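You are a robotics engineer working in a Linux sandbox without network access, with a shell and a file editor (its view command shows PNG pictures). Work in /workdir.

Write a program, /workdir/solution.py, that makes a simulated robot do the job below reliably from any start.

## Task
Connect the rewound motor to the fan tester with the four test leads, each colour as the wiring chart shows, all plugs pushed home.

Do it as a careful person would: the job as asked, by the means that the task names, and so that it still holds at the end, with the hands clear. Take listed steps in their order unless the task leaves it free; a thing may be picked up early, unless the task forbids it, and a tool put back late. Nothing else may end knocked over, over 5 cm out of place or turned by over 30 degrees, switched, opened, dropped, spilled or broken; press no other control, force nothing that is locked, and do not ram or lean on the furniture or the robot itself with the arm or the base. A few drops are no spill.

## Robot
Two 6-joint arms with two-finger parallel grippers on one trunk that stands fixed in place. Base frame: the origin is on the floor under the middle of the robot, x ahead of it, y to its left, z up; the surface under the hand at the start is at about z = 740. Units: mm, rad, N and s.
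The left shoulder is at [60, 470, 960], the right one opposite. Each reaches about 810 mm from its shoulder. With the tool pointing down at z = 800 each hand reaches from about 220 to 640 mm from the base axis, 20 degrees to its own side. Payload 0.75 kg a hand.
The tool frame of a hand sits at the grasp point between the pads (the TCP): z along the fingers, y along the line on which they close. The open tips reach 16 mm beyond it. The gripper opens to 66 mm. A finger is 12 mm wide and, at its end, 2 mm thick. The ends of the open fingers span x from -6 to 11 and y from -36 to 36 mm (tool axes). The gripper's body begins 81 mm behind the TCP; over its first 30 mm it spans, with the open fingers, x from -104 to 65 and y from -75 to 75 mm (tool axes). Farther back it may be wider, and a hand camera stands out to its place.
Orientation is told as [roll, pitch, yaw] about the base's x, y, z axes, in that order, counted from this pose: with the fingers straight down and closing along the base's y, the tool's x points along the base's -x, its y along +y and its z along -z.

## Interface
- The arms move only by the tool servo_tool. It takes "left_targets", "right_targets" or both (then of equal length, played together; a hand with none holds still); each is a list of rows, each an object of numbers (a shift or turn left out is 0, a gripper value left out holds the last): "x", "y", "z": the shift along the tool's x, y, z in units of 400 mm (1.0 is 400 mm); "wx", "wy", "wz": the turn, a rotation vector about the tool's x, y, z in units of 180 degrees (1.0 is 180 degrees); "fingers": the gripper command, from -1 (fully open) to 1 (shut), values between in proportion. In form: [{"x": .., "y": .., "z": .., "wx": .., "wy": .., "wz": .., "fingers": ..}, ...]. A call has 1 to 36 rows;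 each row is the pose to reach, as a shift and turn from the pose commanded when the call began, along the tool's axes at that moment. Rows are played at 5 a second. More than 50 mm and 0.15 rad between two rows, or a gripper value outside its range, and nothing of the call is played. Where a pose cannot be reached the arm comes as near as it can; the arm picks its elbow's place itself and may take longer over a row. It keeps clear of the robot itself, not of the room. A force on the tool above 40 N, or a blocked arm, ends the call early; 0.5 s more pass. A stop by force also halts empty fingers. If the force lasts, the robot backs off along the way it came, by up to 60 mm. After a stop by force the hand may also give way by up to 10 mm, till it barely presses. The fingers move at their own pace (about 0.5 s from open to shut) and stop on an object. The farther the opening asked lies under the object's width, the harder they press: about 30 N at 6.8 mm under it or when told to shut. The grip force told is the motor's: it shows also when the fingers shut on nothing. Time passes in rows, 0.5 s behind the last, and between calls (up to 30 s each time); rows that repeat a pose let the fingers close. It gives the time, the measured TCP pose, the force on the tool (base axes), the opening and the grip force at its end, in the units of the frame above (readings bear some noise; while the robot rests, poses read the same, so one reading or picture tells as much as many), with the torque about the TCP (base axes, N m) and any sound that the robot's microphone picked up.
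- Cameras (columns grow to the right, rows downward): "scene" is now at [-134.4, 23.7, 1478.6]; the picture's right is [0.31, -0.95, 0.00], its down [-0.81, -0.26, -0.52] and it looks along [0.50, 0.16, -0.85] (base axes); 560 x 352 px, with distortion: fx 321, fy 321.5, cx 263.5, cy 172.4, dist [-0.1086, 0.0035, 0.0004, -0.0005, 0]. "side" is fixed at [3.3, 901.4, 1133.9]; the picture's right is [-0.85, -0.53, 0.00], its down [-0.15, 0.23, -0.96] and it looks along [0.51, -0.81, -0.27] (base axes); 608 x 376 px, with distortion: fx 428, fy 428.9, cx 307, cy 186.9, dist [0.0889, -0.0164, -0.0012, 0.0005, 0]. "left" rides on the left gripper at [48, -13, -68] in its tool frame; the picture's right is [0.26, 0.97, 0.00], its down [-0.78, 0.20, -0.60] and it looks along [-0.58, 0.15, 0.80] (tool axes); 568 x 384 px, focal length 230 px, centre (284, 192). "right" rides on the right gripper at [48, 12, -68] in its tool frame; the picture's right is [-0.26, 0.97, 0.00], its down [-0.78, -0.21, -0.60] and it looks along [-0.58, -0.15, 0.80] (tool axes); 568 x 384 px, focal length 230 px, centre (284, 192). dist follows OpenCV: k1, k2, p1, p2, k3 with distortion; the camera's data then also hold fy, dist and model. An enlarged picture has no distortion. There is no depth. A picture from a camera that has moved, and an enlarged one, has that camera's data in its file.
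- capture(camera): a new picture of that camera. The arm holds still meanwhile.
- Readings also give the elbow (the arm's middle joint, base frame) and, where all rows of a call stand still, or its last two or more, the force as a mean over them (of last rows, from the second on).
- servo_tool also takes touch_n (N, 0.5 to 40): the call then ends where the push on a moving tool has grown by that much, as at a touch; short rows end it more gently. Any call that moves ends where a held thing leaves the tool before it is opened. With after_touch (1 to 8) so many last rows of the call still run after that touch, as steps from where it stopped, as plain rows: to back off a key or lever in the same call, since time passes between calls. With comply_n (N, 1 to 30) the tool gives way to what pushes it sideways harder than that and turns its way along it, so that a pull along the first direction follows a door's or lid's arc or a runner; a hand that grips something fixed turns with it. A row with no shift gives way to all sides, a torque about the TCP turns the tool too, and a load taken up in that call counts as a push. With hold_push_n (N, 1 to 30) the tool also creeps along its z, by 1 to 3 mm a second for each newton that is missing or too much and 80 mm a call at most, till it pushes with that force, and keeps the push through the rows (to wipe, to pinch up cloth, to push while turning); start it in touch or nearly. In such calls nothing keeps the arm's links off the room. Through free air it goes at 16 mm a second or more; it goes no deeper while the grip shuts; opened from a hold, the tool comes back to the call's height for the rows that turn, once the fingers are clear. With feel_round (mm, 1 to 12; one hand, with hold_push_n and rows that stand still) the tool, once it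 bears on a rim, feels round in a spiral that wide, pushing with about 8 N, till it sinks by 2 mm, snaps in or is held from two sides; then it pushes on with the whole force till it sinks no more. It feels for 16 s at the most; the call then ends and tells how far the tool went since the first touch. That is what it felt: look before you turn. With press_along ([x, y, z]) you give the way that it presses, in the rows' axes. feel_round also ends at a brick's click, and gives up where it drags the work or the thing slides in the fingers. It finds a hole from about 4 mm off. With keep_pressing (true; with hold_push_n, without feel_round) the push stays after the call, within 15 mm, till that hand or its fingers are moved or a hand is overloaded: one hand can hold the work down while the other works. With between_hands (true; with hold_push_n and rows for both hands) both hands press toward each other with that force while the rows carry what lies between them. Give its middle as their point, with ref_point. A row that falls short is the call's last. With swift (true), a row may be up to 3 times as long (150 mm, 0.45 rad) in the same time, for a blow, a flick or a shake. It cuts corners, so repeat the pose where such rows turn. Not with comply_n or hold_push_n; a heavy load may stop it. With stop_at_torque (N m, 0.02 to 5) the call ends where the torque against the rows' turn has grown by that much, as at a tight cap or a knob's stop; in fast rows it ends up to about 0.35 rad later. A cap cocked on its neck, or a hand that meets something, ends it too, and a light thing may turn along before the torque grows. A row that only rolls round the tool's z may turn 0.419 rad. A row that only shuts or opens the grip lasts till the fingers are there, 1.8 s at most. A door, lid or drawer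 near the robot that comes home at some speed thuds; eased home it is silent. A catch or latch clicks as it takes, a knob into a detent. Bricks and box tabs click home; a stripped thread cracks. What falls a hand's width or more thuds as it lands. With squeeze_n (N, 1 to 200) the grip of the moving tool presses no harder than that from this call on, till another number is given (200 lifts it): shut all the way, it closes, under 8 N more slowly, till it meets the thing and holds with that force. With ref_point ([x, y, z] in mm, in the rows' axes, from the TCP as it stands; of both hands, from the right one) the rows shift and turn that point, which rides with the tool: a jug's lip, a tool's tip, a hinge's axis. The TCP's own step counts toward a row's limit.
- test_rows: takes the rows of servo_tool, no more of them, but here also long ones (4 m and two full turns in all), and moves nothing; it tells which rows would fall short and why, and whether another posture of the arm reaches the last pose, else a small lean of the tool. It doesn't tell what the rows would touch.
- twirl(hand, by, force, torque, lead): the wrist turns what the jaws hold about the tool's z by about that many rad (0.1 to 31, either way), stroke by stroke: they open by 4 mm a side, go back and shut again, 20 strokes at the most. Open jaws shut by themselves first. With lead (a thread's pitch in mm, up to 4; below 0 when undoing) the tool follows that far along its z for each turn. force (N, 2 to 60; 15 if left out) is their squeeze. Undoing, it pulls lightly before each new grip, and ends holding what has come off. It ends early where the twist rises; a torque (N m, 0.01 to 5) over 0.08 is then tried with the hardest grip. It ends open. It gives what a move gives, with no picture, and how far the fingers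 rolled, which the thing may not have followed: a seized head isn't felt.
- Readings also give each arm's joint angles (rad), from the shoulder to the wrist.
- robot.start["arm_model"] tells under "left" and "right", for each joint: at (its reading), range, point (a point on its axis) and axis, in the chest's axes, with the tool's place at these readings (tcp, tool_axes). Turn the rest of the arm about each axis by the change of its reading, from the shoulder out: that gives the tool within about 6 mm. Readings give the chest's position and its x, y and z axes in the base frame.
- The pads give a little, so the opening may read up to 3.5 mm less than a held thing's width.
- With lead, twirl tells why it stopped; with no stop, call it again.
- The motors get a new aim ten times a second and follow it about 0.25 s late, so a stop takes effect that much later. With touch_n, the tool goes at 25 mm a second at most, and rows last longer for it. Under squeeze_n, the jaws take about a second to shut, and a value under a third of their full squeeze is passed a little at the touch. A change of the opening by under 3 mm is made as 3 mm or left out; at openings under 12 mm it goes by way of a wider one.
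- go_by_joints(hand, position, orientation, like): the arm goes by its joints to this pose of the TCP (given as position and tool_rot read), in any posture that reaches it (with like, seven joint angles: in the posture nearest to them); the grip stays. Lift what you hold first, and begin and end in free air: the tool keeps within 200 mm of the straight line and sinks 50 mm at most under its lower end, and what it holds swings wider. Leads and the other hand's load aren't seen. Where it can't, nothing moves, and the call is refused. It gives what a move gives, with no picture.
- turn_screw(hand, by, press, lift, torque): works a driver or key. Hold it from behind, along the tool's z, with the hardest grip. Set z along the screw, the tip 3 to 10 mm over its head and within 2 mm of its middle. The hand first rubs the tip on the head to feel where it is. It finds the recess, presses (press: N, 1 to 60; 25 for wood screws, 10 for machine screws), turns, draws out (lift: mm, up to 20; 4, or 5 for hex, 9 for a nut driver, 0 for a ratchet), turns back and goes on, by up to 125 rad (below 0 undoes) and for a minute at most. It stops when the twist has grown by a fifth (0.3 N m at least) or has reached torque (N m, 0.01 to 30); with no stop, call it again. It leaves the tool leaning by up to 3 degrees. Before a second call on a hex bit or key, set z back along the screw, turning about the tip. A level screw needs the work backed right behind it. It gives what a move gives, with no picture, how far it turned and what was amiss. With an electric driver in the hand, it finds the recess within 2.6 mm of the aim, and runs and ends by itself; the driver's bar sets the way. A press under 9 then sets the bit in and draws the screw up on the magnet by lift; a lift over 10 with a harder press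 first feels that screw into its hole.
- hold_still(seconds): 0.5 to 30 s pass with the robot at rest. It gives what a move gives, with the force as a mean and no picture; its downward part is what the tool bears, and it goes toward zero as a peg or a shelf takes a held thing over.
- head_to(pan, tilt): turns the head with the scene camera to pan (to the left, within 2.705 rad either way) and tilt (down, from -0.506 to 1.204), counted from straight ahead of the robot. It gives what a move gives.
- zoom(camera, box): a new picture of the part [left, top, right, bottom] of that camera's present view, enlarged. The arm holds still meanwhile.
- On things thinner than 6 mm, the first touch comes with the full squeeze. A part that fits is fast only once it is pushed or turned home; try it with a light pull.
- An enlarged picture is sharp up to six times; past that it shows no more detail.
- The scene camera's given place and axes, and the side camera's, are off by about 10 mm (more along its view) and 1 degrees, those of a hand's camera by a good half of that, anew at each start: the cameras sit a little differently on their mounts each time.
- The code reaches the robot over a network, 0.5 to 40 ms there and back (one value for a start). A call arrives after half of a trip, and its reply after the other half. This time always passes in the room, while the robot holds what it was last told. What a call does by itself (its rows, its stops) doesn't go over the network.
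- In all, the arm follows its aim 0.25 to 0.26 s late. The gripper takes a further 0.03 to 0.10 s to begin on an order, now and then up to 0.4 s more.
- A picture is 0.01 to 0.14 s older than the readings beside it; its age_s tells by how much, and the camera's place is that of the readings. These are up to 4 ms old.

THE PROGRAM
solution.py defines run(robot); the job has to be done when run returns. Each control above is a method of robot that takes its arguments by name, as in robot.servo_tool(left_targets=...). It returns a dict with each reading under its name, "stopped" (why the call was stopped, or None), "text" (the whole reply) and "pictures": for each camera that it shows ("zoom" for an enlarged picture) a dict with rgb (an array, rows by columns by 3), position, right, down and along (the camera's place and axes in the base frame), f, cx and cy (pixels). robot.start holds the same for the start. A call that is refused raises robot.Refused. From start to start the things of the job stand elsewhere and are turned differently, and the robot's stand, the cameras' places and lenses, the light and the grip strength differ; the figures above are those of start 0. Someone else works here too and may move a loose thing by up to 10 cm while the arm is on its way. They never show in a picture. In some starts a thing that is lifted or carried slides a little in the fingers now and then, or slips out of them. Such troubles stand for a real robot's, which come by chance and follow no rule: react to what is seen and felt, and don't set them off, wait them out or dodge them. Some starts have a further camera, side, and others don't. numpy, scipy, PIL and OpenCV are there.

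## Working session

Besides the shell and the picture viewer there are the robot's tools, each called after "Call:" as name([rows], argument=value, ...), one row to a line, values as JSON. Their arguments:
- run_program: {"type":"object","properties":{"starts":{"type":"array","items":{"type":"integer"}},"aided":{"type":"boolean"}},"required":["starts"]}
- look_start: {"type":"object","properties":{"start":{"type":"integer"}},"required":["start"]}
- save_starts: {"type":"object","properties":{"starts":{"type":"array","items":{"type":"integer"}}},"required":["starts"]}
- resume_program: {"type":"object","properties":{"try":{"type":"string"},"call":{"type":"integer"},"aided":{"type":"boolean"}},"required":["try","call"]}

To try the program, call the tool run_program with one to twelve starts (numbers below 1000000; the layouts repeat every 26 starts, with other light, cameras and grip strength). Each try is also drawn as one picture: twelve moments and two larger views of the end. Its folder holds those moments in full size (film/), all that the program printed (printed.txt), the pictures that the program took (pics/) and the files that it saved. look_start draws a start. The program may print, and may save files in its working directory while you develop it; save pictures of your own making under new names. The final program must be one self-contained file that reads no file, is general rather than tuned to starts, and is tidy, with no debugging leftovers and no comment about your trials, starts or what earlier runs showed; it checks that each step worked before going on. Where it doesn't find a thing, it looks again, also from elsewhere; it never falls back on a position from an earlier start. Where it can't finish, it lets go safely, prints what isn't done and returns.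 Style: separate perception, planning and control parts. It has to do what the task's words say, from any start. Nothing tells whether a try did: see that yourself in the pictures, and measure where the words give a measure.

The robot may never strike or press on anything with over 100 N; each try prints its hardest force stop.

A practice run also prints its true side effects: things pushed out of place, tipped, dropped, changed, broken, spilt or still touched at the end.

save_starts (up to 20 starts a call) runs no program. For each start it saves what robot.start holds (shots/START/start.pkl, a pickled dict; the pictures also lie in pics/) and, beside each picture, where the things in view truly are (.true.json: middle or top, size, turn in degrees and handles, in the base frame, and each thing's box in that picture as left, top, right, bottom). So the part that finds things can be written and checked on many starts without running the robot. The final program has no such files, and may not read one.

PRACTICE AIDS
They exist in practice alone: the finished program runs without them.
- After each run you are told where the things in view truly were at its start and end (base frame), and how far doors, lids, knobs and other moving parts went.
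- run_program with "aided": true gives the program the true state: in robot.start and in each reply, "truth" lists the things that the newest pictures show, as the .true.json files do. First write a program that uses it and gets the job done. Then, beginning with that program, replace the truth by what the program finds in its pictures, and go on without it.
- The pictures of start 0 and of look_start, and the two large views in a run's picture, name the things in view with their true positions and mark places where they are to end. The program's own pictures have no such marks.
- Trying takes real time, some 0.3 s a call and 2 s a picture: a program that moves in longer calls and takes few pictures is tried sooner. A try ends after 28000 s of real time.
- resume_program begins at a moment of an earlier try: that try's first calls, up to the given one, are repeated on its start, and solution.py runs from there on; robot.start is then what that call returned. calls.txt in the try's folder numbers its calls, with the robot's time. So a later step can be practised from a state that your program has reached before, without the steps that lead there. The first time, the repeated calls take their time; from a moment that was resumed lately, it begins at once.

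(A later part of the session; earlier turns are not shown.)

```bash
cd /workdir/dev; cat src/i_plan.py
```

```text
# =================================================================================================
# Planning: grasps, approaches and routes
# =================================================================================================

TILTS = np.array([20, 25, 30, 15, 35]) * DEG
ROLLS = np.arange(-40, 41, 5) * DEG
SKEWS = np.array([0, -15, 15, -30, 30]) * DEG
LAYOVER_SWINGS = np.array([0, -20, 20, -45, 45, -90, 90]) * DEG
WRIGGLES = np.array([12, 7, 4]) * DEG
SOCKET_OPENING = 24.0
LAYOVER_COST, TOW_COST = 25.0, 10.0
PIN_HANDLE = 28.0


@dataclass
class Box:
    """An obstacle, by its lowest and highest corner in a pose's frame."""
    pose: Pose
    low: tuple
    high: tuple

    @property
    def corners(self):
        return self.pose @ grid(*zip(self.low, self.high))

    def distance(self, points):
        """How near the points come; below 0 if one is inside."""
        local = self.pose.inverse @ points
        beyond = np.maximum(self.low - local, local - self.high)
        return (np.linalg.norm(np.maximum(beyond, 0), axis=-1) + np.minimum(beyond.max(-1), 0)).min()


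ROBOT_DECK = Box(Pose(), (-400, -700, 0), (172, 700, 833))


def obstacles(panels, but=None):
    """The robot's deck, the instruments and the plugs in them, but for one given as (instrument, socket)."""
    boxes, foot = [ROBOT_DECK], BENCH_Z - SOCKET_Z
    for panel in panels:
        boxes += [Box(panel.pose, (near, -half, foot), (far, half, foot + top))
                  for near, far, half, top in INSTRUMENT_BLOCKS[panel.name]]
        boxes += [Box(panel.pose, (-42, SOCKET_Y[k] - 7, -7), (0, SOCKET_Y[k] + 7, 7))
                  for k in panel.plugs if (panel.name, k) != but]
    return boxes


def remoteness(plug, panels):
    """How far a plug lies from the instruments, and from where the connected leads will hang before them."""
    aprons = [Box(panel.pose, (-170, -85, -50), (0, 85, 0)) for panel in panels]
    return sum(min(box.distance(plug.position) for box in boxes) for boxes in (aprons, obstacles(panels)[1:])) / 2


def block(low, high):
    """Points that fill a box, about 14 mm apart."""
    return grid(*[np.linspace(a, b, int((b - a) / 14) + 2) for a, b in zip(low, high)])


def hand_points(side):
    """Points that fill the fingers, and the rest of a hand with its cameras, in the tool frame."""
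    fingers = [finger_corners(sign, SOCKET_OPENING, back) for sign in (1, -1) for back in range(15, 100, 14)]
    camera = Pose((48, -13 * SIDES[side], -68), turn("y", -37 * DEG))
    body = [block((-36, -76, -112), (36, 76, -81)), block((-104, -24, -140), (65, 24, -94)),
            block((-32, -32, -225), (32, 32, -112)), camera @ block((-22, -26, -28), (22, 26, 2))]
    return np.concatenate(fingers), np.concatenate(body)


HAND_POINTS = {side: hand_points(side) for side in SIDES}


def clearance(side, tool, boxes, doubt=0.0):
    """How far the hand and forearm keep from the boxes and from what lies on the bench.

    The fingers, which the camera guides, count as farther off than they are, and the rest as
    nearer by the doubt.
    """
    elbow, wrist, _ = arm_frames(side, joint_angles(side, tool))
    forearm = np.linspace(wrist.position, elbow.position, 12)
    fingers, body = (tool @ points for points in HAND_POINTS[side])
    gaps = [(box.distance(fingers) + 6, box.distance(body) - doubt, box.distance(forearm) - 35) for box in boxes]
    return min(body[:, 2].min() - BENCH_Z - 6, np.min(gaps))


def strain(side, tool):
    """0 for a pose well within the arm's joint ranges, rising to infinity at their ends."""
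    waist, lean, elbow, forearm_roll, bend, wrist_roll = joint_angles(side, tool)
    room = np.array([elbow - 0.33, 1.36 - lean, 2.8 - elbow, bend - 0.15, 2.15 - bend,
                     2.4 - abs(forearm_roll), 2.98 - abs(wrist_roll), 1.9 - abs(waist)])
    return np.inf if room.min() < 0 else (ramp(room, 0.3, 0) ** 2).sum() * 3


def risk(side, tools, boxes, doubt=0.0):
    """The cost of working at these tool poses: infinite if one can't be reached or collides."""
    cost, gap = max(strain(side, tool) for tool in tools), np.inf
    for tool in tools:
        if cost == np.inf or (gap := min(gap, clearance(side, tool, boxes, doubt))) < 5:
            return np.inf
    return cost + 8 * ramp(gap, 26, 5) ** 2


def cheapest(options):
    """Of the (cost, choice) pairs the one with the least cost; (infinity, None) if there is none."""
    return min(options, key=lambda option: option[0], default=(np.inf, None))


@dataclass
class Grasp:
    """How a hand takes a lying plug: leaning back over the cable (tilt), aside (roll), and askew.

    The fingertips come down this far ahead of the body's middle. A grasp that is towing serves
    only to draw the plug out of a tight place, by its body or by its pin.
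    """
    side: str
    tilt: float
    roll: float = 0.0
    skew: float = 0.0
    ahead: float = 0.0
    towing: bool = False

    @property
    def by_pin(self):
        return self.ahead > BODY_LENGTH / 2

    @property
    def width(self):
        """How thick the part is that the fingers close on."""
        return PIN_WIDTH if self.by_pin else BODY_WIDTH

    @property
    def opening(self):
        skew, roll = np.abs(np.sin((self.skew, self.roll)))
        return 16 + 10 * skew if self.by_pin else 23 + 16 * skew + 7 * roll

    @property
    def rise(self):
        """How much higher the middle between the open fingertips is than the lower one."""
        return self.opening / 2 * abs(np.sin(self.roll))

    @property
    def sinkage(self):
        """How far the hand can sink while the fingers close, with the lower one on the bench."""
        return self.rise * (1 - self.width / self.opening)

    @property
    def squared(self):
        """This grasp once the fingers have closed and squared the plug up."""
        return replace(self, roll=self.roll * self.by_pin, skew=np.pi * round(self.skew / np.pi))

    @property
    def held(self):
        """The held plug's pose in the tool frame."""
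        return self.squared.tool(Pose()).inverse

    def tool(self, plug, above=0.0):
        """The tool's pose with the open fingers astride the plug, or this far above that."""
        tips = (self.ahead - 1, 3 * np.sin(self.roll) * np.cos(self.skew), above - 3 + self.rise)
        lean = turn("zxy", self.skew, self.roll, -self.tilt) @ TOOL_DOWN
        return plug.level @ Pose(tips, lean) @ Pose((0, 0, -FINGER_END))

    def standoff(self, plug):
        """The tool's pose for a first look at the plug."""
        return self.tool(plug, 15.0) @ Pose((15, 0, -116))


def plug_roll(plug):
    """How far the plug's uppermost face is rolled out of the level."""
    return wrapped(4 * np.arctan2(plug.axes[2, 1], plug.axes[2, 2])) / 4


def lookout(side, face, socket, roll):
    """The tool's pose from which its camera sees past a held plug to the row of sockets."""
    plug = facing(face, socket, roll, 40.0, 95.0).shifted(face.axes[:, 1] * SIDES[side] * 22)
    return plug @ Grasp(side, 28 * DEG).held.inverse


def overlooks(side):
    """Tool poses, in a panel's frame, from which an empty hand sees it in unlike postures; the safest first."""
    views = ((-10, 0, 0, 35, 125, 160), (-35, 35, 0, 20, 125, 160),
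             (-35, -30, -25, 45, 170, 160), (-25, 20, 0, 50, 135, 95))
    mirror = SIDES[side] * DEG
    return [Pose(axes=turn("z", mirror * round_by))
            @ Pose((-back, SIDES[side] * 20, up), turn("zxy", mirror * yaw, mirror * roll, -tilt * DEG) @ TOOL_DOWN)
            for round_by, yaw, roll, tilt, back, up in views]


@dataclass
class Approach:
    """How far a plug is rolled about its pin at the socket, and how far to each side of that when pushed."""
    roll: float
    wriggle: float


def plan_insertion(side, held, face, socket, boxes):
    """The best way to bring a plug so held into a socket: (cost, approach).

    The farther the line of the push passes from the shoulder, the less hard the arm can push.
    """
    lever = abs((face.inverse @ SHOULDERS[side])[1] - SOCKET_Y[socket])
    rolls, wriggles = grid(ROLLS, WRIGGLES).T
    costs = (rolls / (30 * DEG)) ** 2 + (WRIGGLES[0] - wriggles) / DEG + (max(lever - 450, 0) / 65) ** 2
    options = []
    for cost, roll, wriggle in sorted(zip(costs, rolls, wriggles)):
        if cost < min(cheapest(options)[0], LAYOVER_COST):
            plugs = [facing(face, socket, roll + swing, -PIN_LENGTH - 2) for swing in (-wriggle, wriggle)]
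            tools = [plug @ held.inverse for plug in (*plugs, facing(face, socket, roll, 15))]
            cost += risk(side, [*tools, lookout(side, face, socket, roll)], boxes)
            options.append((cost, Approach(roll, wriggle)))
    return cheapest(options)


def plan_grasp(plain, plug, boxes, bound=np.inf):
    """The best way to take a lying plug by rolling and skewing a plain grasp, within a bound: (cost, grasp).

    Fingers that are rolled too far would close on the body's edges, or over the pin.
    """
    rolls, skews = grid(ROLLS, SKEWS).T
    awry = np.abs(0.55 * rolls if plain.by_pin else rolls * np.cos(plain.skew) - plug_roll(plug))
    costs = (awry / (14 * DEG)) ** 2 + (rolls / (28 * DEG)) ** 2 + (skews / (14 * DEG)) ** 2
    options = []
    for cost, roll, skew in sorted(zip(np.where(awry < 21 * DEG, costs, np.inf), rolls, skews)):
        if cost < min(cheapest(options)[0], bound):
            grasp = replace(plain, roll=roll, skew=plain.skew + skew)
            tools = [grasp.tool(plug), grasp.tool(plug, 30), grasp.tool(plug, 60), grasp.standoff(plug)]
            options.append((cost + risk(grasp.side, tools, boxes, doubt=11.0), grasp))
    return cheapest(options)


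def plain_grasps(face, socket, boxes, failed=()):
    """Each hand's grasps at each tilt, with the cost of bringing a plug so held into a socket; the cheapest first.

    A grasp from which the plug has to be laid down again on its way costs LAYOVER_COST for that.
    """
    options = []
    for tilt, side in itertools.product(TILTS, SIDES):
        cost = ((tilt - TILTS[0]) / (8 * DEG)) ** 2 + 4 * sum((g.side, g.tilt) == (side, tilt) for g in failed)
        cost += min(plan_insertion(side, Grasp(side, tilt).held, face, socket, boxes)[0], LAYOVER_COST)
        options.append((cost, Grasp(side, tilt)))
    return sorted(options, key=lambda option: option[0])


def plan_connection(plug, plains, boxes, bound=np.inf):
    """The best way to take a lying plug with one of the plain grasps, if it costs less than a bound: (cost, grasp)."""
    options = [(bound, None)]
    for cost, plain in plains:
        if cost < cheapest(options)[0]:
            grasp_cost, grasp = plan_grasp(plain, plug, boxes, cheapest(options)[0] - cost)
            options.append((cost + grasp_cost, grasp))
    return cheapest(options)


def plan_tow(plug, boxes, failed=(), covered=False):
    """The best grasp, of the body or the pin and from either end, for towing a plug: (cost, grasp).

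    Fingers at the pin lean away from the body. They alone can take a plug that lies under a cord.
    """
    ways = [] if covered else [(0, tilt, skew) for tilt in (15, 35, 0) for skew in (0, 180)]
    ways += [(PIN_HANDLE, 15, 180), (PIN_HANDLE, -15, 0), (PIN_HANDLE, 30, 180), (PIN_HANDLE, -30, 0)]
    options = []
    for (ahead, tilt, skew), side in itertools.product(ways, SIDES):
        plain = Grasp(side, tilt * DEG, 0.0, skew * DEG, ahead, towing=True)
        repeats = sum(2 * (g.ahead == ahead) + 3 * ((g.side, g.tilt) == (side, plain.tilt)) for g in failed)
        cost = 2 * plain.by_pin + repeats
        if cost < cheapest(options)[0]:
            grasp_cost, grasp = plan_grasp(plain, plug, boxes)
            options.append((cost + grasp_cost, grasp))
    return cheapest(options)


def plan_regrasp(face, socket, boxes, failed=()):
    """The best way to take a plug that stands in a socket: (cost, (grasp, approach))."""
    options = []
    for tilt, side in itertools.product(TILTS, SIDES):
        cost, approach = plan_insertion(side, Grasp(side, tilt).held, face, socket, boxes)
        cost += ((tilt - TILTS[0]) / (8 * DEG)) ** 2 + 3 * sum(g.side == side for g in failed)
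        options.append((cost, (Grasp(side, tilt), approach)))
    return cheapest(options)


def plan_pickup(plug, face, socket, boxes, failed, covered=False):
    """The grasp for a lying plug, or None.

    A plug that lies too tight or under a cord, or that withstands other tries, is towed.
    """
    cost, grasp = plan_connection(plug, plain_grasps(face, socket, boxes, failed), boxes)
    excess = cost - min(plan_regrasp(face, socket, boxes)[0], LAYOVER_COST)
    if len(failed) in ((0, 1, 3) if covered else (2, 4)):
        excess = np.inf
    if excess > TOW_COST:
        tow_cost, tow = plan_tow(plug, boxes, failed, covered)
        if tow_cost + TOW_COST < excess:
            return tow
    return grasp


def plan_lift(grasp, tool, plug, boxes):
    """Tool poses that lift a plug. If there is room, its free end is first drawn out from under any cord."""
    drawn = plug.level.axes[:, 0] * (45 if grasp.by_pin else -28)
    for shifts in ([(0, 0, 8), drawn + (0, 0, 10), drawn + (0, 0, 77)], [(0, 0, 32), drawn / 2 + (0, 0, 77)]):
        path = [tool.shifted(shift) for shift in shifts]
        if risk(grasp.side, path[1:], boxes, doubt=11.0) < np.inf:
            return path
    return [tool.shifted((0, 0, 77))]


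def plan_layover(side, tool, held, plains, boxes, edge, clutter):
    """A place to lay a held plug, from where a plain grasp can take it; None if there is none.

    It is kept near, since a cord that is pushed or bent far springs back, and away from the bench's
    front edge. clutter(plug) tells from 0 to 1 how much already lies about a place.
    """
    present, places = (tool @ held).level, []
    for x, y, swing in grid(np.arange(edge + 40, 520, 20), np.arange(-260, 441, 20), LAYOVER_SWINGS):
        plug = level_pose(x, y, PLUG_Z, present.heading + swing)
        ahead, aside = present.step_to(plug)[:2]
        cost = np.hypot(max(ahead, -1.5 * ahead), aside) / 30 + abs(swing) / (20 * DEG)
        places.append((cost + 30 * ramp(x - edge, 125, 40) ** 2 + 80 * clutter(plug), plug))
    least, options = plains[0][0], []
    for cost, plug in sorted(places, key=lambda place: place[0])[:900]:
        if cost < cheapest(options)[0]:
            cost += risk(side, [plug.shifted((0, 0, above)) @ held.inverse for above in (0, 50)], boxes, doubt=15.0)
        if cost < cheapest(options)[0]:
            spare = min((cheapest(options)[0] - cost) / 2, 2 * TOW_COST)
            taking, grasp = plan_connection(plug, plains, boxes, least + spare)
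            options += [(cost + 2 * (taking - least), plug)] if grasp else []
    return cheapest(options)[1]


def joint_path(side, poses):
    """Tool poses at short steps while the joints go evenly from each of these poses to the next."""
    path = []
    for first, second in itertools.pairwise(joint_angles(side, pose) for pose in poses):
        count = int(np.abs(second - first) @ (16, 14, 10, 7, 8, 6)) + 1
        path += [arm_frames(side, joints)[2] for joints in np.linspace(first, second, count + 1)[1:]]
    return path


def plan_route(side, start, goal, boxes):
    """Tool poses that lead to a goal round the boxes, by the least detour up and toward the robot."""
    wanted = min(45.0, *(clearance(side, pose, boxes) - 2 for pose in (start, goal)))
    floor = min(start.position[2], goal.position[2], BENCH_Z + 100) - 5
    detours = grid((0, 60, 130), (0, 60, 130), (0, 60, 120))
    routes = []
    for rise, descent, back in sorted(detours, key=lambda detour: detour @ (1, 1, 1.2)):
        vias = [start.shifted((0, 0, rise)), goal.shifted((0, 0, descent))]
        if back:
            middle = joint_path(side, vias)
            vias.insert(1, middle[len(middle) // 2].shifted((-back, 0, 0)))
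        if all(strain(side, via) < np.inf or via.position.tolist() == end.position.tolist()
               for via, end in zip(vias, (start, start, goal) if back else (start, goal))):
            path = joint_path(side, [start, *vias, goal])
            lack = max(max(wanted - clearance(side, pose, boxes), floor - pose.position[2]) for pose in path)
            routes.append((lack, path))
            if lack <= 0:
                break
    return cheapest(routes)[1]
```

```bash
cd /workdir/dev; cat src/m_arm.py src/p_skills.py
```

```text
# =================================================================================================
# Control: cameras and arms
# =================================================================================================

class Setback(Exception):
    """A step did not work out."""


class Listener:
    """Passes calls on to the robot, and counts how often a plug is heard to snap home or to pop out."""

    def __init__(self, robot):
        self.robot, self.start, self.heard = robot, robot.start, {"snap": 0, "pop": 0}

    def __getattr__(self, control):
        def call(**arguments):
            try:
                reply = getattr(self.robot, control)(**arguments)
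            except self.robot.Refused as refusal:
                raise Setback(f"{control} was refused: {refusal}") from refusal
            for line, sound in itertools.product(reply["text"].splitlines(), self.heard):
                self.heard[sound] += line.startswith("heard") and sound in line
            trace(control, reply)  #DBG
            return reply
        return call


def cube(centre, half):
    return centre + grid(*[(-half, half)] * 3)


def zoom_on(robot, name, present, points):
    """An enlarged picture of the part of a camera's present view that holds the points."""
    pixels = np.clip(present.project(points), 0, present.size)
    low, high = pixels.min(0), pixels.max(0)
    extent = present.size * np.clip(((high - low) / present.size).max(), 1 / 6, 1.0)
    corner = np.clip((low + high - extent) / 2, 0, present.size - extent)
    return robot.zoom(camera=name, box=[int(v) for v in np.r_[corner, corner + extent]])["pictures"]["zoom"]


class Head:
    """The head with the scene camera. Things truly lie by the shift from where it sees them."""

    def __init__(self, robot):
        self.robot, self.angles, self.present, self.shift = robot, None, None, np.zeros(3)

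    def aim(self, pan, tilt):
        if self.angles != (pan, tilt):
            self.robot.head_to(pan=pan, tilt=tilt)
            self.angles, self.present = (pan, tilt), View(self.robot.capture(camera="scene")["pictures"]["scene"])

    def look(self, points):
        """A view enlarged about the points."""
        picture = zoom_on(self.robot, "scene", self.present, points - self.shift)
        return View(picture, View(picture).camera.shifted(self.shift))


class Arm:
    """One arm with its gripper and camera. Every move is counted from the measured pose.

    The joints truly stand a few degrees from their readings, by the offsets.
    """

    def __init__(self, robot, side):
        self.robot, self.side, self.offsets = robot, side, np.zeros(6)
        self.read(robot.start)
        self.lens = robot.start["pictures"][side]
        self.mount = self.reading.inverse @ View(self.lens).camera

    @property
    def pose(self):
        return offset_pose(self.side, self.reading, self.offsets)

    def read(self, reply):
        axes = Rotation.from_euler("xyz", reply[f"{self.side}_tool_rot"]).as_matrix() @ TOOL_DOWN
        self.reading = Pose(reply[f"{self.side}_position"], axes)
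        self.opening = reply[f"{self.side}_grip_width"]
        self.holding = self.opening > 1.0 and reply[f"{self.side}_grip_force"] > 5
        self.force = np.array(reply[f"{self.side}_contact_force"], float)

    def calibrate(self):
        """Find where the hand's camera truly sits, from the open fingers. Tells if that worked."""
        picture = self.robot.capture(camera=self.side)["pictures"][self.side]
        mount, share = calibrate_hand_camera(picture, self.mount, self.opening)
        log("calibrate", self.side, share)  #DBG
        if share > 0.6:
            self.mount = mount
        return share > 0.75

    def look(self, points=None):
        """A view from the hand's camera: all of it, or enlarged about the points."""
        if points is None:
            picture = self.robot.capture(camera=self.side)["pictures"][self.side]
        else:
            picture = zoom_on(self.robot, self.side, View(self.lens, self.pose @ self.mount), points)
        return View(picture, self.pose @ self.mount, self.pose, self.opening)

    def play(self, poses, opening=None, stride=40.0, **options):
        """Pass through the poses in rows no longer than the stride. Returns why it stopped, or None.

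        Rows are shorter where the arm is nearly straight, since a fast elbow reads as a force there.
        """
        poses = [offset_pose(self.side, pose, -self.offsets) for pose in poses]
        while poses:
            rows, last = [], self.reading
            while poses and len(rows) < 36:
                step = last.step_to(poses[0])
                bend = abs(joint_angles(self.side, poses[0])[2] - joint_angles(self.side, last)[2])
                parts = np.ceil(max(np.linalg.norm(step[:3]) / stride, np.linalg.norm(step[3:]) / 0.13, bend / 0.1))
                last = last.stepped(step / parts) if parts > 1 else poses.pop(0)
                row = self.reading.step_to(last) / np.repeat((400, np.pi), 3)
                rows.append(dict(zip(("x", "y", "z", "wx", "wy", "wz"), row.tolist())))
                if opening is not None:
                    rows[-1]["fingers"] = float(np.clip(1 - opening / 33, -1, 1))
            reply = self.robot.servo_tool(**{f"{self.side}_targets": rows}, **options)
            self.read(reply)
            if reply["stopped"] or (poses and np.linalg.norm(self.reading.step_to(last)[:3]) > 60):
                return reply["stopped"] or "the arm fell short"
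        return None

    def go(self, *poses, **options):
        """Pass through the poses in free air."""
        stopped = self.play(poses, **options)
        if stopped:
            raise Setback(f"the {self.side} arm was stopped: {stopped}")

    def settle(self, goal, tolerance, tries=3):
        """Go to a near pose, and nudge the soft joints on till the readings agree with it."""
        for _ in range(tries):
            step = self.pose.step_to(goal)
            if np.linalg.norm(step[:3]) < tolerance and np.linalg.norm(step[3:]) < 0.02:
                break
            self.go(goal, stride=15.0)

    def grip(self, opening, **options):
        return self.play([self.pose] * 4, opening, **options)

    def edge_to(self, goal, onward, point, tolerance, tries=6):
        """Go to a near pose so that every joint comes in from the side that a move onward needs.

        The joints' friction then holds them all back alike each time, and they go on without slack.
        It is done again till a point of the tool is on its line onward within the tolerance. A miss
        that is left after two tries is half chance, so only half of it is made up for.
        """
        for attempt in range(tries):
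            aim = goal if attempt < 2 else goal.stepped(goal.step_to(self.pose) / 2)
            joints = joint_angles(self.side, aim)
            lead = wrapped(joint_angles(self.side, aim.shifted(4 * onward)) - joints)
            run_up = lead + np.where(lead < 0, -1, 1) * JOINT_SLACK
            self.go(*[arm_frames(self.side, joints - part * run_up)[2] for part in (1, 1, 0.5, 0.15, 0)])
            log("  edge", self.pose @ point - goal @ point, goal.step_to(self.pose)[3:] / DEG)  #DBG
            if np.linalg.norm(np.cross(self.pose @ point - goal @ point, onward)) < tolerance:
                break

    def land(self, goal, heights):
        """Come down through these heights over a pose, till the fingers bear lightly on something."""
        free = self.force[2]
        for height in heights:
            stopped = self.play([goal.shifted((0, 0, height))], stride=4.0, touch_n=15)
            log("  land", height, self.pose.position - goal.position, self.force[2] - free, bool(stopped))  #DBG
            if stopped or self.force[2] - free > 6:
                break
        if self.force[2] - free > 12:
            self.play([self.pose.shifted(-2 * DOWN)])


class Push:
    """A push along a line through a point, from the hand's present pose.

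    The joints are soft, so their aims are set ahead by as much as the wanted force bends them,
    and by their friction where they turn back. The readings err, so a point that is held fast
    seems to move as the hand rolls about it; sway holds by how much to a radian, as last felt.
    """

    def __init__(self, arm, direction, point):
        self.arm, self.direction, self.start, self.aim = arm, direction, arm.pose, arm.pose
        self.point, self.roll = arm.pose.inverse @ point, 0.0
        self.joints = joint_angles(arm.side, arm.pose)
        self.lead = self.ways = self.ways_to(arm.pose.shifted(4 * direction))
        self.sway, self.strokes = np.zeros(3), []

    @property
    def shift(self):
        return self.arm.pose @ self.point - self.start @ self.point

    @property
    def travel(self):
        return (self.shift - self.roll * self.sway) @ self.direction

    def ways_to(self, place):
        return np.sign(wrapped(joint_angles(self.arm.side, place) - self.joints))

    def apply(self, force, travel, roll=None):
        """Push with this force from so far along the line, and so far rolled about it.

        Returns why the arm was stopped, or None.
        """
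        arm, pivot, roll = self.arm, Pose(self.start @ self.point), self.roll if roll is None else roll
        step = np.r_[travel * self.direction + roll * self.sway, roll * self.direction]
        place = pivot.stepped(step) @ pivot.inverse @ self.start
        if roll != self.roll:
            self.ways = self.ways_to(place)
        self.joints, self.roll = joint_angles(arm.side, place), roll
        wrench = force * np.r_[self.direction, np.cross(place.axes @ self.point, self.direction)]
        ahead = jacobian(arm.side, place).T @ wrench / JOINT_STIFFNESS + JOINT_FRICTION * (self.ways - self.lead)
        aim = arm_frames(arm.side, self.joints + ahead)[2]
        change, self.aim = self.aim.inverse @ aim, aim
        return arm.play([arm.pose @ change])

    def stroke(self, force, roll):
        """Roll over to this angle while pushing, and feel the sway. Returns why the arm was stopped, or None."""
        self.strokes = self.strokes or [np.r_[self.roll, self.shift]]
        stopped = self.apply(force, self.travel, roll)
        self.strokes.append(np.r_[roll, self.shift])
        if len(self.strokes) > 2:
            zigzag = np.diff(self.strokes[-3:], 2, axis=0)[0]
            self.sway = np.clip(zigzag[1:] / zigzag[0], -35, 35)
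        return stopped

# =================================================================================================
# Control: taking a plug and putting it into a socket
# =================================================================================================

def holds_plug(arm):
    return BODY_WIDTH - 4 < arm.opening < BODY_WIDTH + 1.5


def sight_plug(arm, colour, expected):
    """The plug near its expected pose as the hand's camera sees it, and whether a cord lies over it."""
    view = arm.look(cube(expected.position, 75))
    found = find_plugs(view, colour, expected.position[:2], (100, 100))
    log("sight", [(s, p.position - expected.position, wrapped(p.heading - expected.heading) / DEG) for s, p in found])  #DBG
    for score, plug in found:
        askew = wrapped(2 * (plug.heading - expected.heading)) / 2
        if np.linalg.norm(plug.position - expected.position) < (85 if score > 1.0 else 40) and abs(askew) < 25 * DEG:
            guess = level_pose(*plug.position, expected.heading + askew)
            plug, view = refit_plug(arm, colour, guess, rough=True)
            if plug is not guess:
                if lies_reversed(view, colour, plug):
                    plug = plug @ Pose(axes=turn("z", np.pi))
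                return plug, lead_across(view, colour, plug) is not None
    raise Setback(f"the {colour} plug is not where it was seen")


def refit_plug(arm, colour, plug, rough=False):
    """The lying plug's pose from a close look, and that view. The pose stays if the look tells nothing."""
    spread = (10, 10, 8, 0.05, 0.05, 0.2) if rough else (4, 4, 3, 0.05, 0.05, 0.05)
    for reach, window in ((15, 32), (36, 52)) if rough else ((15, 22),):
        view = arm.look(cube(plug.position, window))
        fit = fit_lying_plug(view, colour, plug, spread, reach)
        log("refit", fit.pose.position, Rotation.from_matrix(fit.pose.axes).as_euler("ZXY") / DEG, fit.share, fit.count)  #DBG
        dbg(view, "plug", plugpts(view, fit.pose))  #DBG
        if fit.share > 0.55 and fit.count > 30:
            return fit.pose, view
    return plug, view


def get_astride(arm, colour, grasp, plug):
    """From above, lower the open fingers to the bench at both sides of the plug.

    Where they land on something, such as another lead, they try a little farther along. Returns
    about the pose that the plug will have in the tool frame.
    """
    for shift, highest in ((0, 4), (3, 4), (-2, 4)) if grasp.by_pin else ((0, 4), (-7, 5), (6, 6.5)):
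        trial = replace(grasp, ahead=grasp.ahead + shift)
        arm.settle(trial.tool(plug, 28), 3.0, 2)
        plug, _ = refit_plug(arm, colour, plug)
        arm.edge_to(trial.tool(plug, 17), DOWN, FINGERTIPS, 1.5, 3)
        arm.land(trial.tool(plug), np.arange(4.5, -5, -1.5))
        plug, _ = refit_plug(arm, colour, plug)
        along, aside, above = (arm.pose @ FINGERTIPS - trial.tool(plug) @ FINGERTIPS) @ plug.level.axes
        log("astride", along, aside, above, arm.force)  #DBG
        if abs(along) < (3.5 if grasp.by_pin else 6) and abs(aside) < 6 and above < highest:
            return trial.held @ Pose((-along, 0, -above))
        arm.go(arm.pose.shifted((0, 0, 36)), stride=10.0)
    raise Setback(f"the fingers did not get astride the {colour} plug")


def take_plug(arm, colour, grasp, plug, boxes):
    """From the grasp's standoff, pick the sighted plug up. Returns about its pose in the tool frame."""
    arm.settle(grasp.tool(plug, 55), 4.0, 2)
    plug, view = refit_plug(arm, colour, plug, rough=True)
    if lies_reversed(view, colour, plug):
        raise Setback(f"the {colour} plug lies the other way round")
    if abs(plug_roll(plug)) > 15 * DEG and not grasp.by_pin:
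        cost, suited = plan_grasp(grasp.squared, plug, boxes)
        log("ROLLED", plug_roll(plug) / DEG, cost, suited and suited.roll / DEG)  #DBG
        if cost < np.inf:
            grasp = suited
            arm.go(grasp.tool(plug, 55), opening=grasp.opening)
            plug, _ = refit_plug(arm, colour, plug, rough=True)
    held = get_astride(arm, colour, grasp, plug)
    arm.play([arm.pose.shifted(grasp.sinkage * DOWN)] * 4, 0.0, squeeze_n=10)
    log("soft width", arm.opening, arm.force)  #DBG
    arm.play([arm.pose.shifted((0, 0, 3 * ramp(arm.force[2], 18, 25)))] * 4, 0.0, squeeze_n=200)
    log("width", arm.opening, arm.force)  #DBG
    if not (arm.holding and 0.7 * grasp.width - 2 < arm.opening < 1.2 * grasp.width):
        arm.grip(grasp.opening)
        raise Setback(f"the fingers did not close on the {colour} plug alone")
    arm.go(*plan_lift(grasp, arm.pose, plug, boxes), stride=12.0)
    return held


def let_go(arm, held):
    """Lower the plug, if the hand holds it, till it rests on the bench, and open the fingers."""
    if arm.holding:
        resting = arm.pose.shifted(((arm.pose @ held).position[2] - PLUG_Z) * DOWN)
        if not arm.play([resting.shifted((0, 0, 14))], stride=8.0, touch_n=15):
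            arm.land(resting, np.arange(8, -25, -2.5))
    if arm.opening < SOCKET_OPENING - 3:
        arm.grip(SOCKET_OPENING)


def refit_held(arm, colour, held):
    """The held plug's pose in the tool frame from a close look, and that view."""
    view = arm.look(cube(arm.pose @ held @ (8, 0, 0), 16))
    fit = fit_held_plug(view, colour, held)
    log("held", fmt(held.step_to(fit.pose)), "abs", fmt(Grasp("left", 20 * DEG).held.step_to(fit.pose)), fit.share, fit.count)  #DBG
    dbg(view, "held", plugpts(view, arm.pose @ fit.pose))  #DBG
    if not holds_plug(arm) or fit.count < 20 or fit.share < 0.5 or fit.pose.axes[2, 0] > np.sin(43 * DEG):
        raise Setback(f"the {colour} plug does not sit well in the fingers")
    return fit.pose, view


def lead_caught(arm, colour, held, free_x):
    """The colour of another lead that has come along over the held plug or pinched beside it, or None.

    One that merely lies on the bench behind the plug has moved on after a step aside, toward this x.
    """
    plug = arm.pose @ held
    first, aside = arm.look(cube(plug @ (-6, 0, 0), 24)), plug.level.axes[:, 1]
    caught = lead_across(first, colour, plug)
    if not caught and lead_beside([first], colour, held):
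        arm.go(arm.pose.shifted(20 * (np.sign(aside[0] * (free_x - plug.position[0])) * aside - DOWN)), stride=15.0)
        log("second look")  #DBG
        caught = lead_beside([first, arm.look(cube(arm.pose @ held @ (-6, 0, 0), 24))], colour, held)
    return caught


def refit_standing(arm, colour, plug):
    """The pose of a plug in its socket from a close look. It keeps the axes given."""
    view = arm.look(cube(plug.position, 26))
    fit = fit_lying_plug(view, colour, plug, (10, 10, 10, 0.4, 0.05, 0.05))
    log("standing fit", fit.pose.position, Rotation.from_matrix(fit.pose.axes).as_euler("ZYX") / DEG, fit.share, fit.count)  #DBG
    dbg(view, "plug", plugpts(view, fit.pose))  #DBG
    if fit.share < 0.45:
        raise Setback(f"the {colour} plug is not seen in its socket")
    return Pose(fit.pose.position, plug.axes)


def sight_bare_panel(arm, panel):
    """A panel's pose as the empty hand sees it from an overlook, or None if its words are not read."""
    face = panel.pose
    for doubt in (45, 5):
        view = arm.look(face @ grid((-doubt, doubt), (-110 - doubt, 110 + doubt), (-20, 40)))
        face, _, read = locate_sockets(view, panel, face)
    return face if read else None


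class Insertion:
    """Brings a held plug from the lookout into its socket.

    face is the panel's pose as this hand sees it, which is some millimetres from the head's.
    """

    def __init__(self, arm, colour, held, panel, socket, approach):
        self.arm, self.colour, self.held = arm, colour, held
        self.panel, self.socket, self.roll, self.wriggle = panel, socket, approach.roll, approach.wriggle
        self.face, self.bias, self.snaps = panel.pose, np.array(SIGHT_BIAS), arm.robot.heard["snap"]

    @property
    def snapped(self):
        return self.arm.robot.heard["snap"] > self.snaps

    @property
    def inward(self):
        return self.face.axes[:, 0]

    @property
    def tip(self):
        """The pin's tip from the middle of the hole's mouth, in the panel's axes."""
        seen = self.face.inverse @ self.arm.pose @ self.held @ (PIN_TIP, 0, 0)
        return seen + self.bias - (0, SOCKET_Y[self.socket], 0)

    def tool_at(self, gap):
        return facing(self.face @ Pose(-self.bias), self.socket, self.roll, gap) @ self.held.inverse

    def start_push(self):
        """A push into the panel at the pin's tip or, once that is inside, at the hole's mouth."""
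        return Push(self.arm, self.inward, self.arm.pose @ self.held @ (PIN_TIP - max(self.tip[0], 0), 0, 0))

    def insert(self):
        """Put the held plug into the socket, push it home and let go."""
        self.sight_panel()
        self.come_near()
        for _ in range(8):
            if self.line_up():
                push = self.start_push()
                if self.enter(push):
                    self.panel.plugs[self.socket] = self.colour
                    self.panel.proud.add(self.socket)
                    return self.seat(push)
                try:
                    self.learn_from_miss()
                finally:
                    push.apply(0, push.travel - 6)
        raise Setback(f"the {self.colour} plug's pin did not find its hole")

    def reseat(self):
        """With open fingers, take hold of the plug that stands proud in the socket, push it home and let go."""
        self.sight_panel()
        plug = facing(self.face, self.socket, self.roll, -PROUD_DEPTH)
        for above in (45, 18):
            self.arm.settle(plug.shifted((0, 0, above)) @ self.held.inverse, 2.0)
            plug = refit_standing(self.arm, self.colour, plug)
        self.arm.edge_to(plug.shifted((0, 0, 14)) @ self.held.inverse, DOWN, FINGERTIPS, 1.5, 3)
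        self.arm.go(plug @ self.held.inverse, stride=4.0)
        self.arm.grip(0.0)
        self.seat(self.start_push())

    def seat(self, push):
        """Press the plug home and let go."""
        try:
            if self.arm.holding:
                self.press(push)
        finally:
            self.arm.grip(SOCKET_OPENING)
            if self.snapped:
                self.panel.proud.discard(self.socket)

    def sight_panel(self):
        """Find the row of sockets, looking again from higher up while its words are hidden."""
        for shift in ((0, 0, 35), (0, -45 * SIDES[self.arm.side], 0), None):
            view = self.arm.look(self.face @ grid((-15, 15), (-125, 125), (-30, 45)))
            hide_plug(view, self.arm.pose @ self.held)
            face, likeness, read = locate_sockets(view, self.panel, self.face)
            if read or (not shift and likeness > 0.8):
                log("twist", fmt(self.face.step_to(face)))  #DBG
                self.face = face
                return
            if shift:
                self.arm.go(self.arm.pose.shifted(self.face.axes @ shift), stride=15.0)
        raise Setback(f"the {self.panel.name}'s sockets are not where they were seen")

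    def measure(self):
        """Look at the plug and the sockets anew. Tells if enough of the sockets was seen.

        A single ring tells little of its distance, so the fit keeps close to the pose known so far.
        """
        wide = self.arm.look(self.face @ grid((0,), (-85, 85), (-15, 15)))
        self.held, close = refit_held(self.arm, self.colour, self.held)
        for view in (wide, close):
            hide_plug(view, self.arm.pose @ self.held)
            hide_standing_plugs(view, self.face, self.panel.plugs.keys() - {self.socket})
        shifts = sorted(grid(*[(0, 7, -7, 14, -14)] * 2, (0,)), key=np.linalg.norm)
        fit = best_fit((fit_sockets([close, wide], self.face @ Pose(shift), (1, 1, 1, 0.01, 0.01, 0.01),
                                    (6, 4, 2, 1, 1), self.face) for shift in shifts), 0.6)
        dbg(close, "near", ringpts(fit.pose) + plugpts(close, self.arm.pose @ self.held)); dbg(wide, "wide", ringpts(fit.pose))  #DBG
        log("measure", fmt(self.face.step_to(fit.pose)), fit.share, fit.count)  #DBG
        seen = fit.share > 0.35 and fit.count >= 15
        if seen:
            self.face = fit.pose
        log("  tip", self.tip)  #DBG
        return seen

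    def leeway(self):
        """The extra gap to keep while the hand has still to turn, since the readings' error changes with that."""
        return max(45 * np.linalg.norm(self.arm.pose.step_to(self.tool_at(0))[3:]) - 4, 0)

    def come_near(self):
        """Come down before the socket and find it again, stepping aside where a finger hides it."""
        gap = 15 + self.leeway()
        for aside in (0, 8, 14):
            shift = -aside * SIDES[self.arm.side] * self.face.axes[:, 1]
            self.arm.settle(self.tool_at(gap).shifted(shift), 4.0, 2)
            if self.measure():
                return
        raise Setback(f"the {self.panel.name}'s sockets are out of sight")

    def line_up(self):
        """Bring the pin just before the hole. Tells if it is seen there."""
        self.arm.edge_to(self.tool_at(5 + self.leeway()), self.inward, self.held @ (PIN_TIP, 0, 0), 0.6)
        self.measure()
        return np.linalg.norm(self.tip[1:]) < 1.0 and self.tip[0] > -9

    def enter(self, push):
        """Ease the pin in, with little force if it misses. Tells if it went in."""
        gap = -self.tip[0]
        for depth in (-1.0, 1.5, 3.5, 5.5, 7.0):
            stopped = push.apply(0.6 * max(depth, 0), gap + depth)
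            log("  enter", depth, self.tip, self.arm.force @ self.face.axes)  #DBG
            if stopped or (depth > 2 and self.tip[0] < depth - 2.8):
                break
        log("entered?", self.tip, self.arm.force @ self.face.axes)  #DBG
        return self.tip[0] > 3.0

    def learn_from_miss(self):
        """A pin that stands on the face shows how deep the camera misjudges it."""
        self.measure()
        if abs(self.tip[0]) < 3:
            sight = self.held @ (PIN_TIP, 0, 0) - self.arm.mount.position
            sight = self.arm.pose.axes @ sight @ self.face.axes
            self.bias -= 0.5 * sight * (self.tip[0] - 0.5) / sight[0]
        log("MISSED, bias", self.bias, self.tip)  #DBG

    def press(self, push):
        """Push while rolling the plug to and fro till it snaps home, and let the arm go slack again.

        The rolling frees the pin of its friction, so that it creeps in under less force than would
        slide the instrument. The force is only raised as far as that creeping needs.
        """
        farthest = push.travel + np.clip(PIN_LENGTH - self.tip[0], 5, PIN_LENGTH) + 14
        force, pace, travels = 3.0, 0.3 + 2.4 * self.wriggle, [push.travel] * 2
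        for stroke in range(70):
            part = min((stroke + 1) / 4, 1)
            stopped = push.stroke(part * force, part * self.wriggle * (-1) ** stroke)
            travels.append(push.travel)
            log("  press", force, push.travel, push.sway @ self.face.axes * 0.42, self.arm.force @ self.face.axes)  #DBG
            if stopped or self.snapped or push.travel > farthest:
                break
            force = np.clip(force + np.clip(pace - (travels[-1] - travels[-3]) / 2, -0.5, 0.4), 3, 20)
        log("PUSH", self.panel.name, self.socket, self.arm.side, "snap", int(self.snapped), "F", force, "strokes", stroke + 1, "travel", push.travel - travels[0])  #DBG
        if not stopped:
            if not self.snapped:
                push.stroke(3, 0.0)
            push.apply(0, push.travel - 0.3 * force)
        log("  slack", self.tip, self.arm.force @ self.face.axes)  #DBG
```

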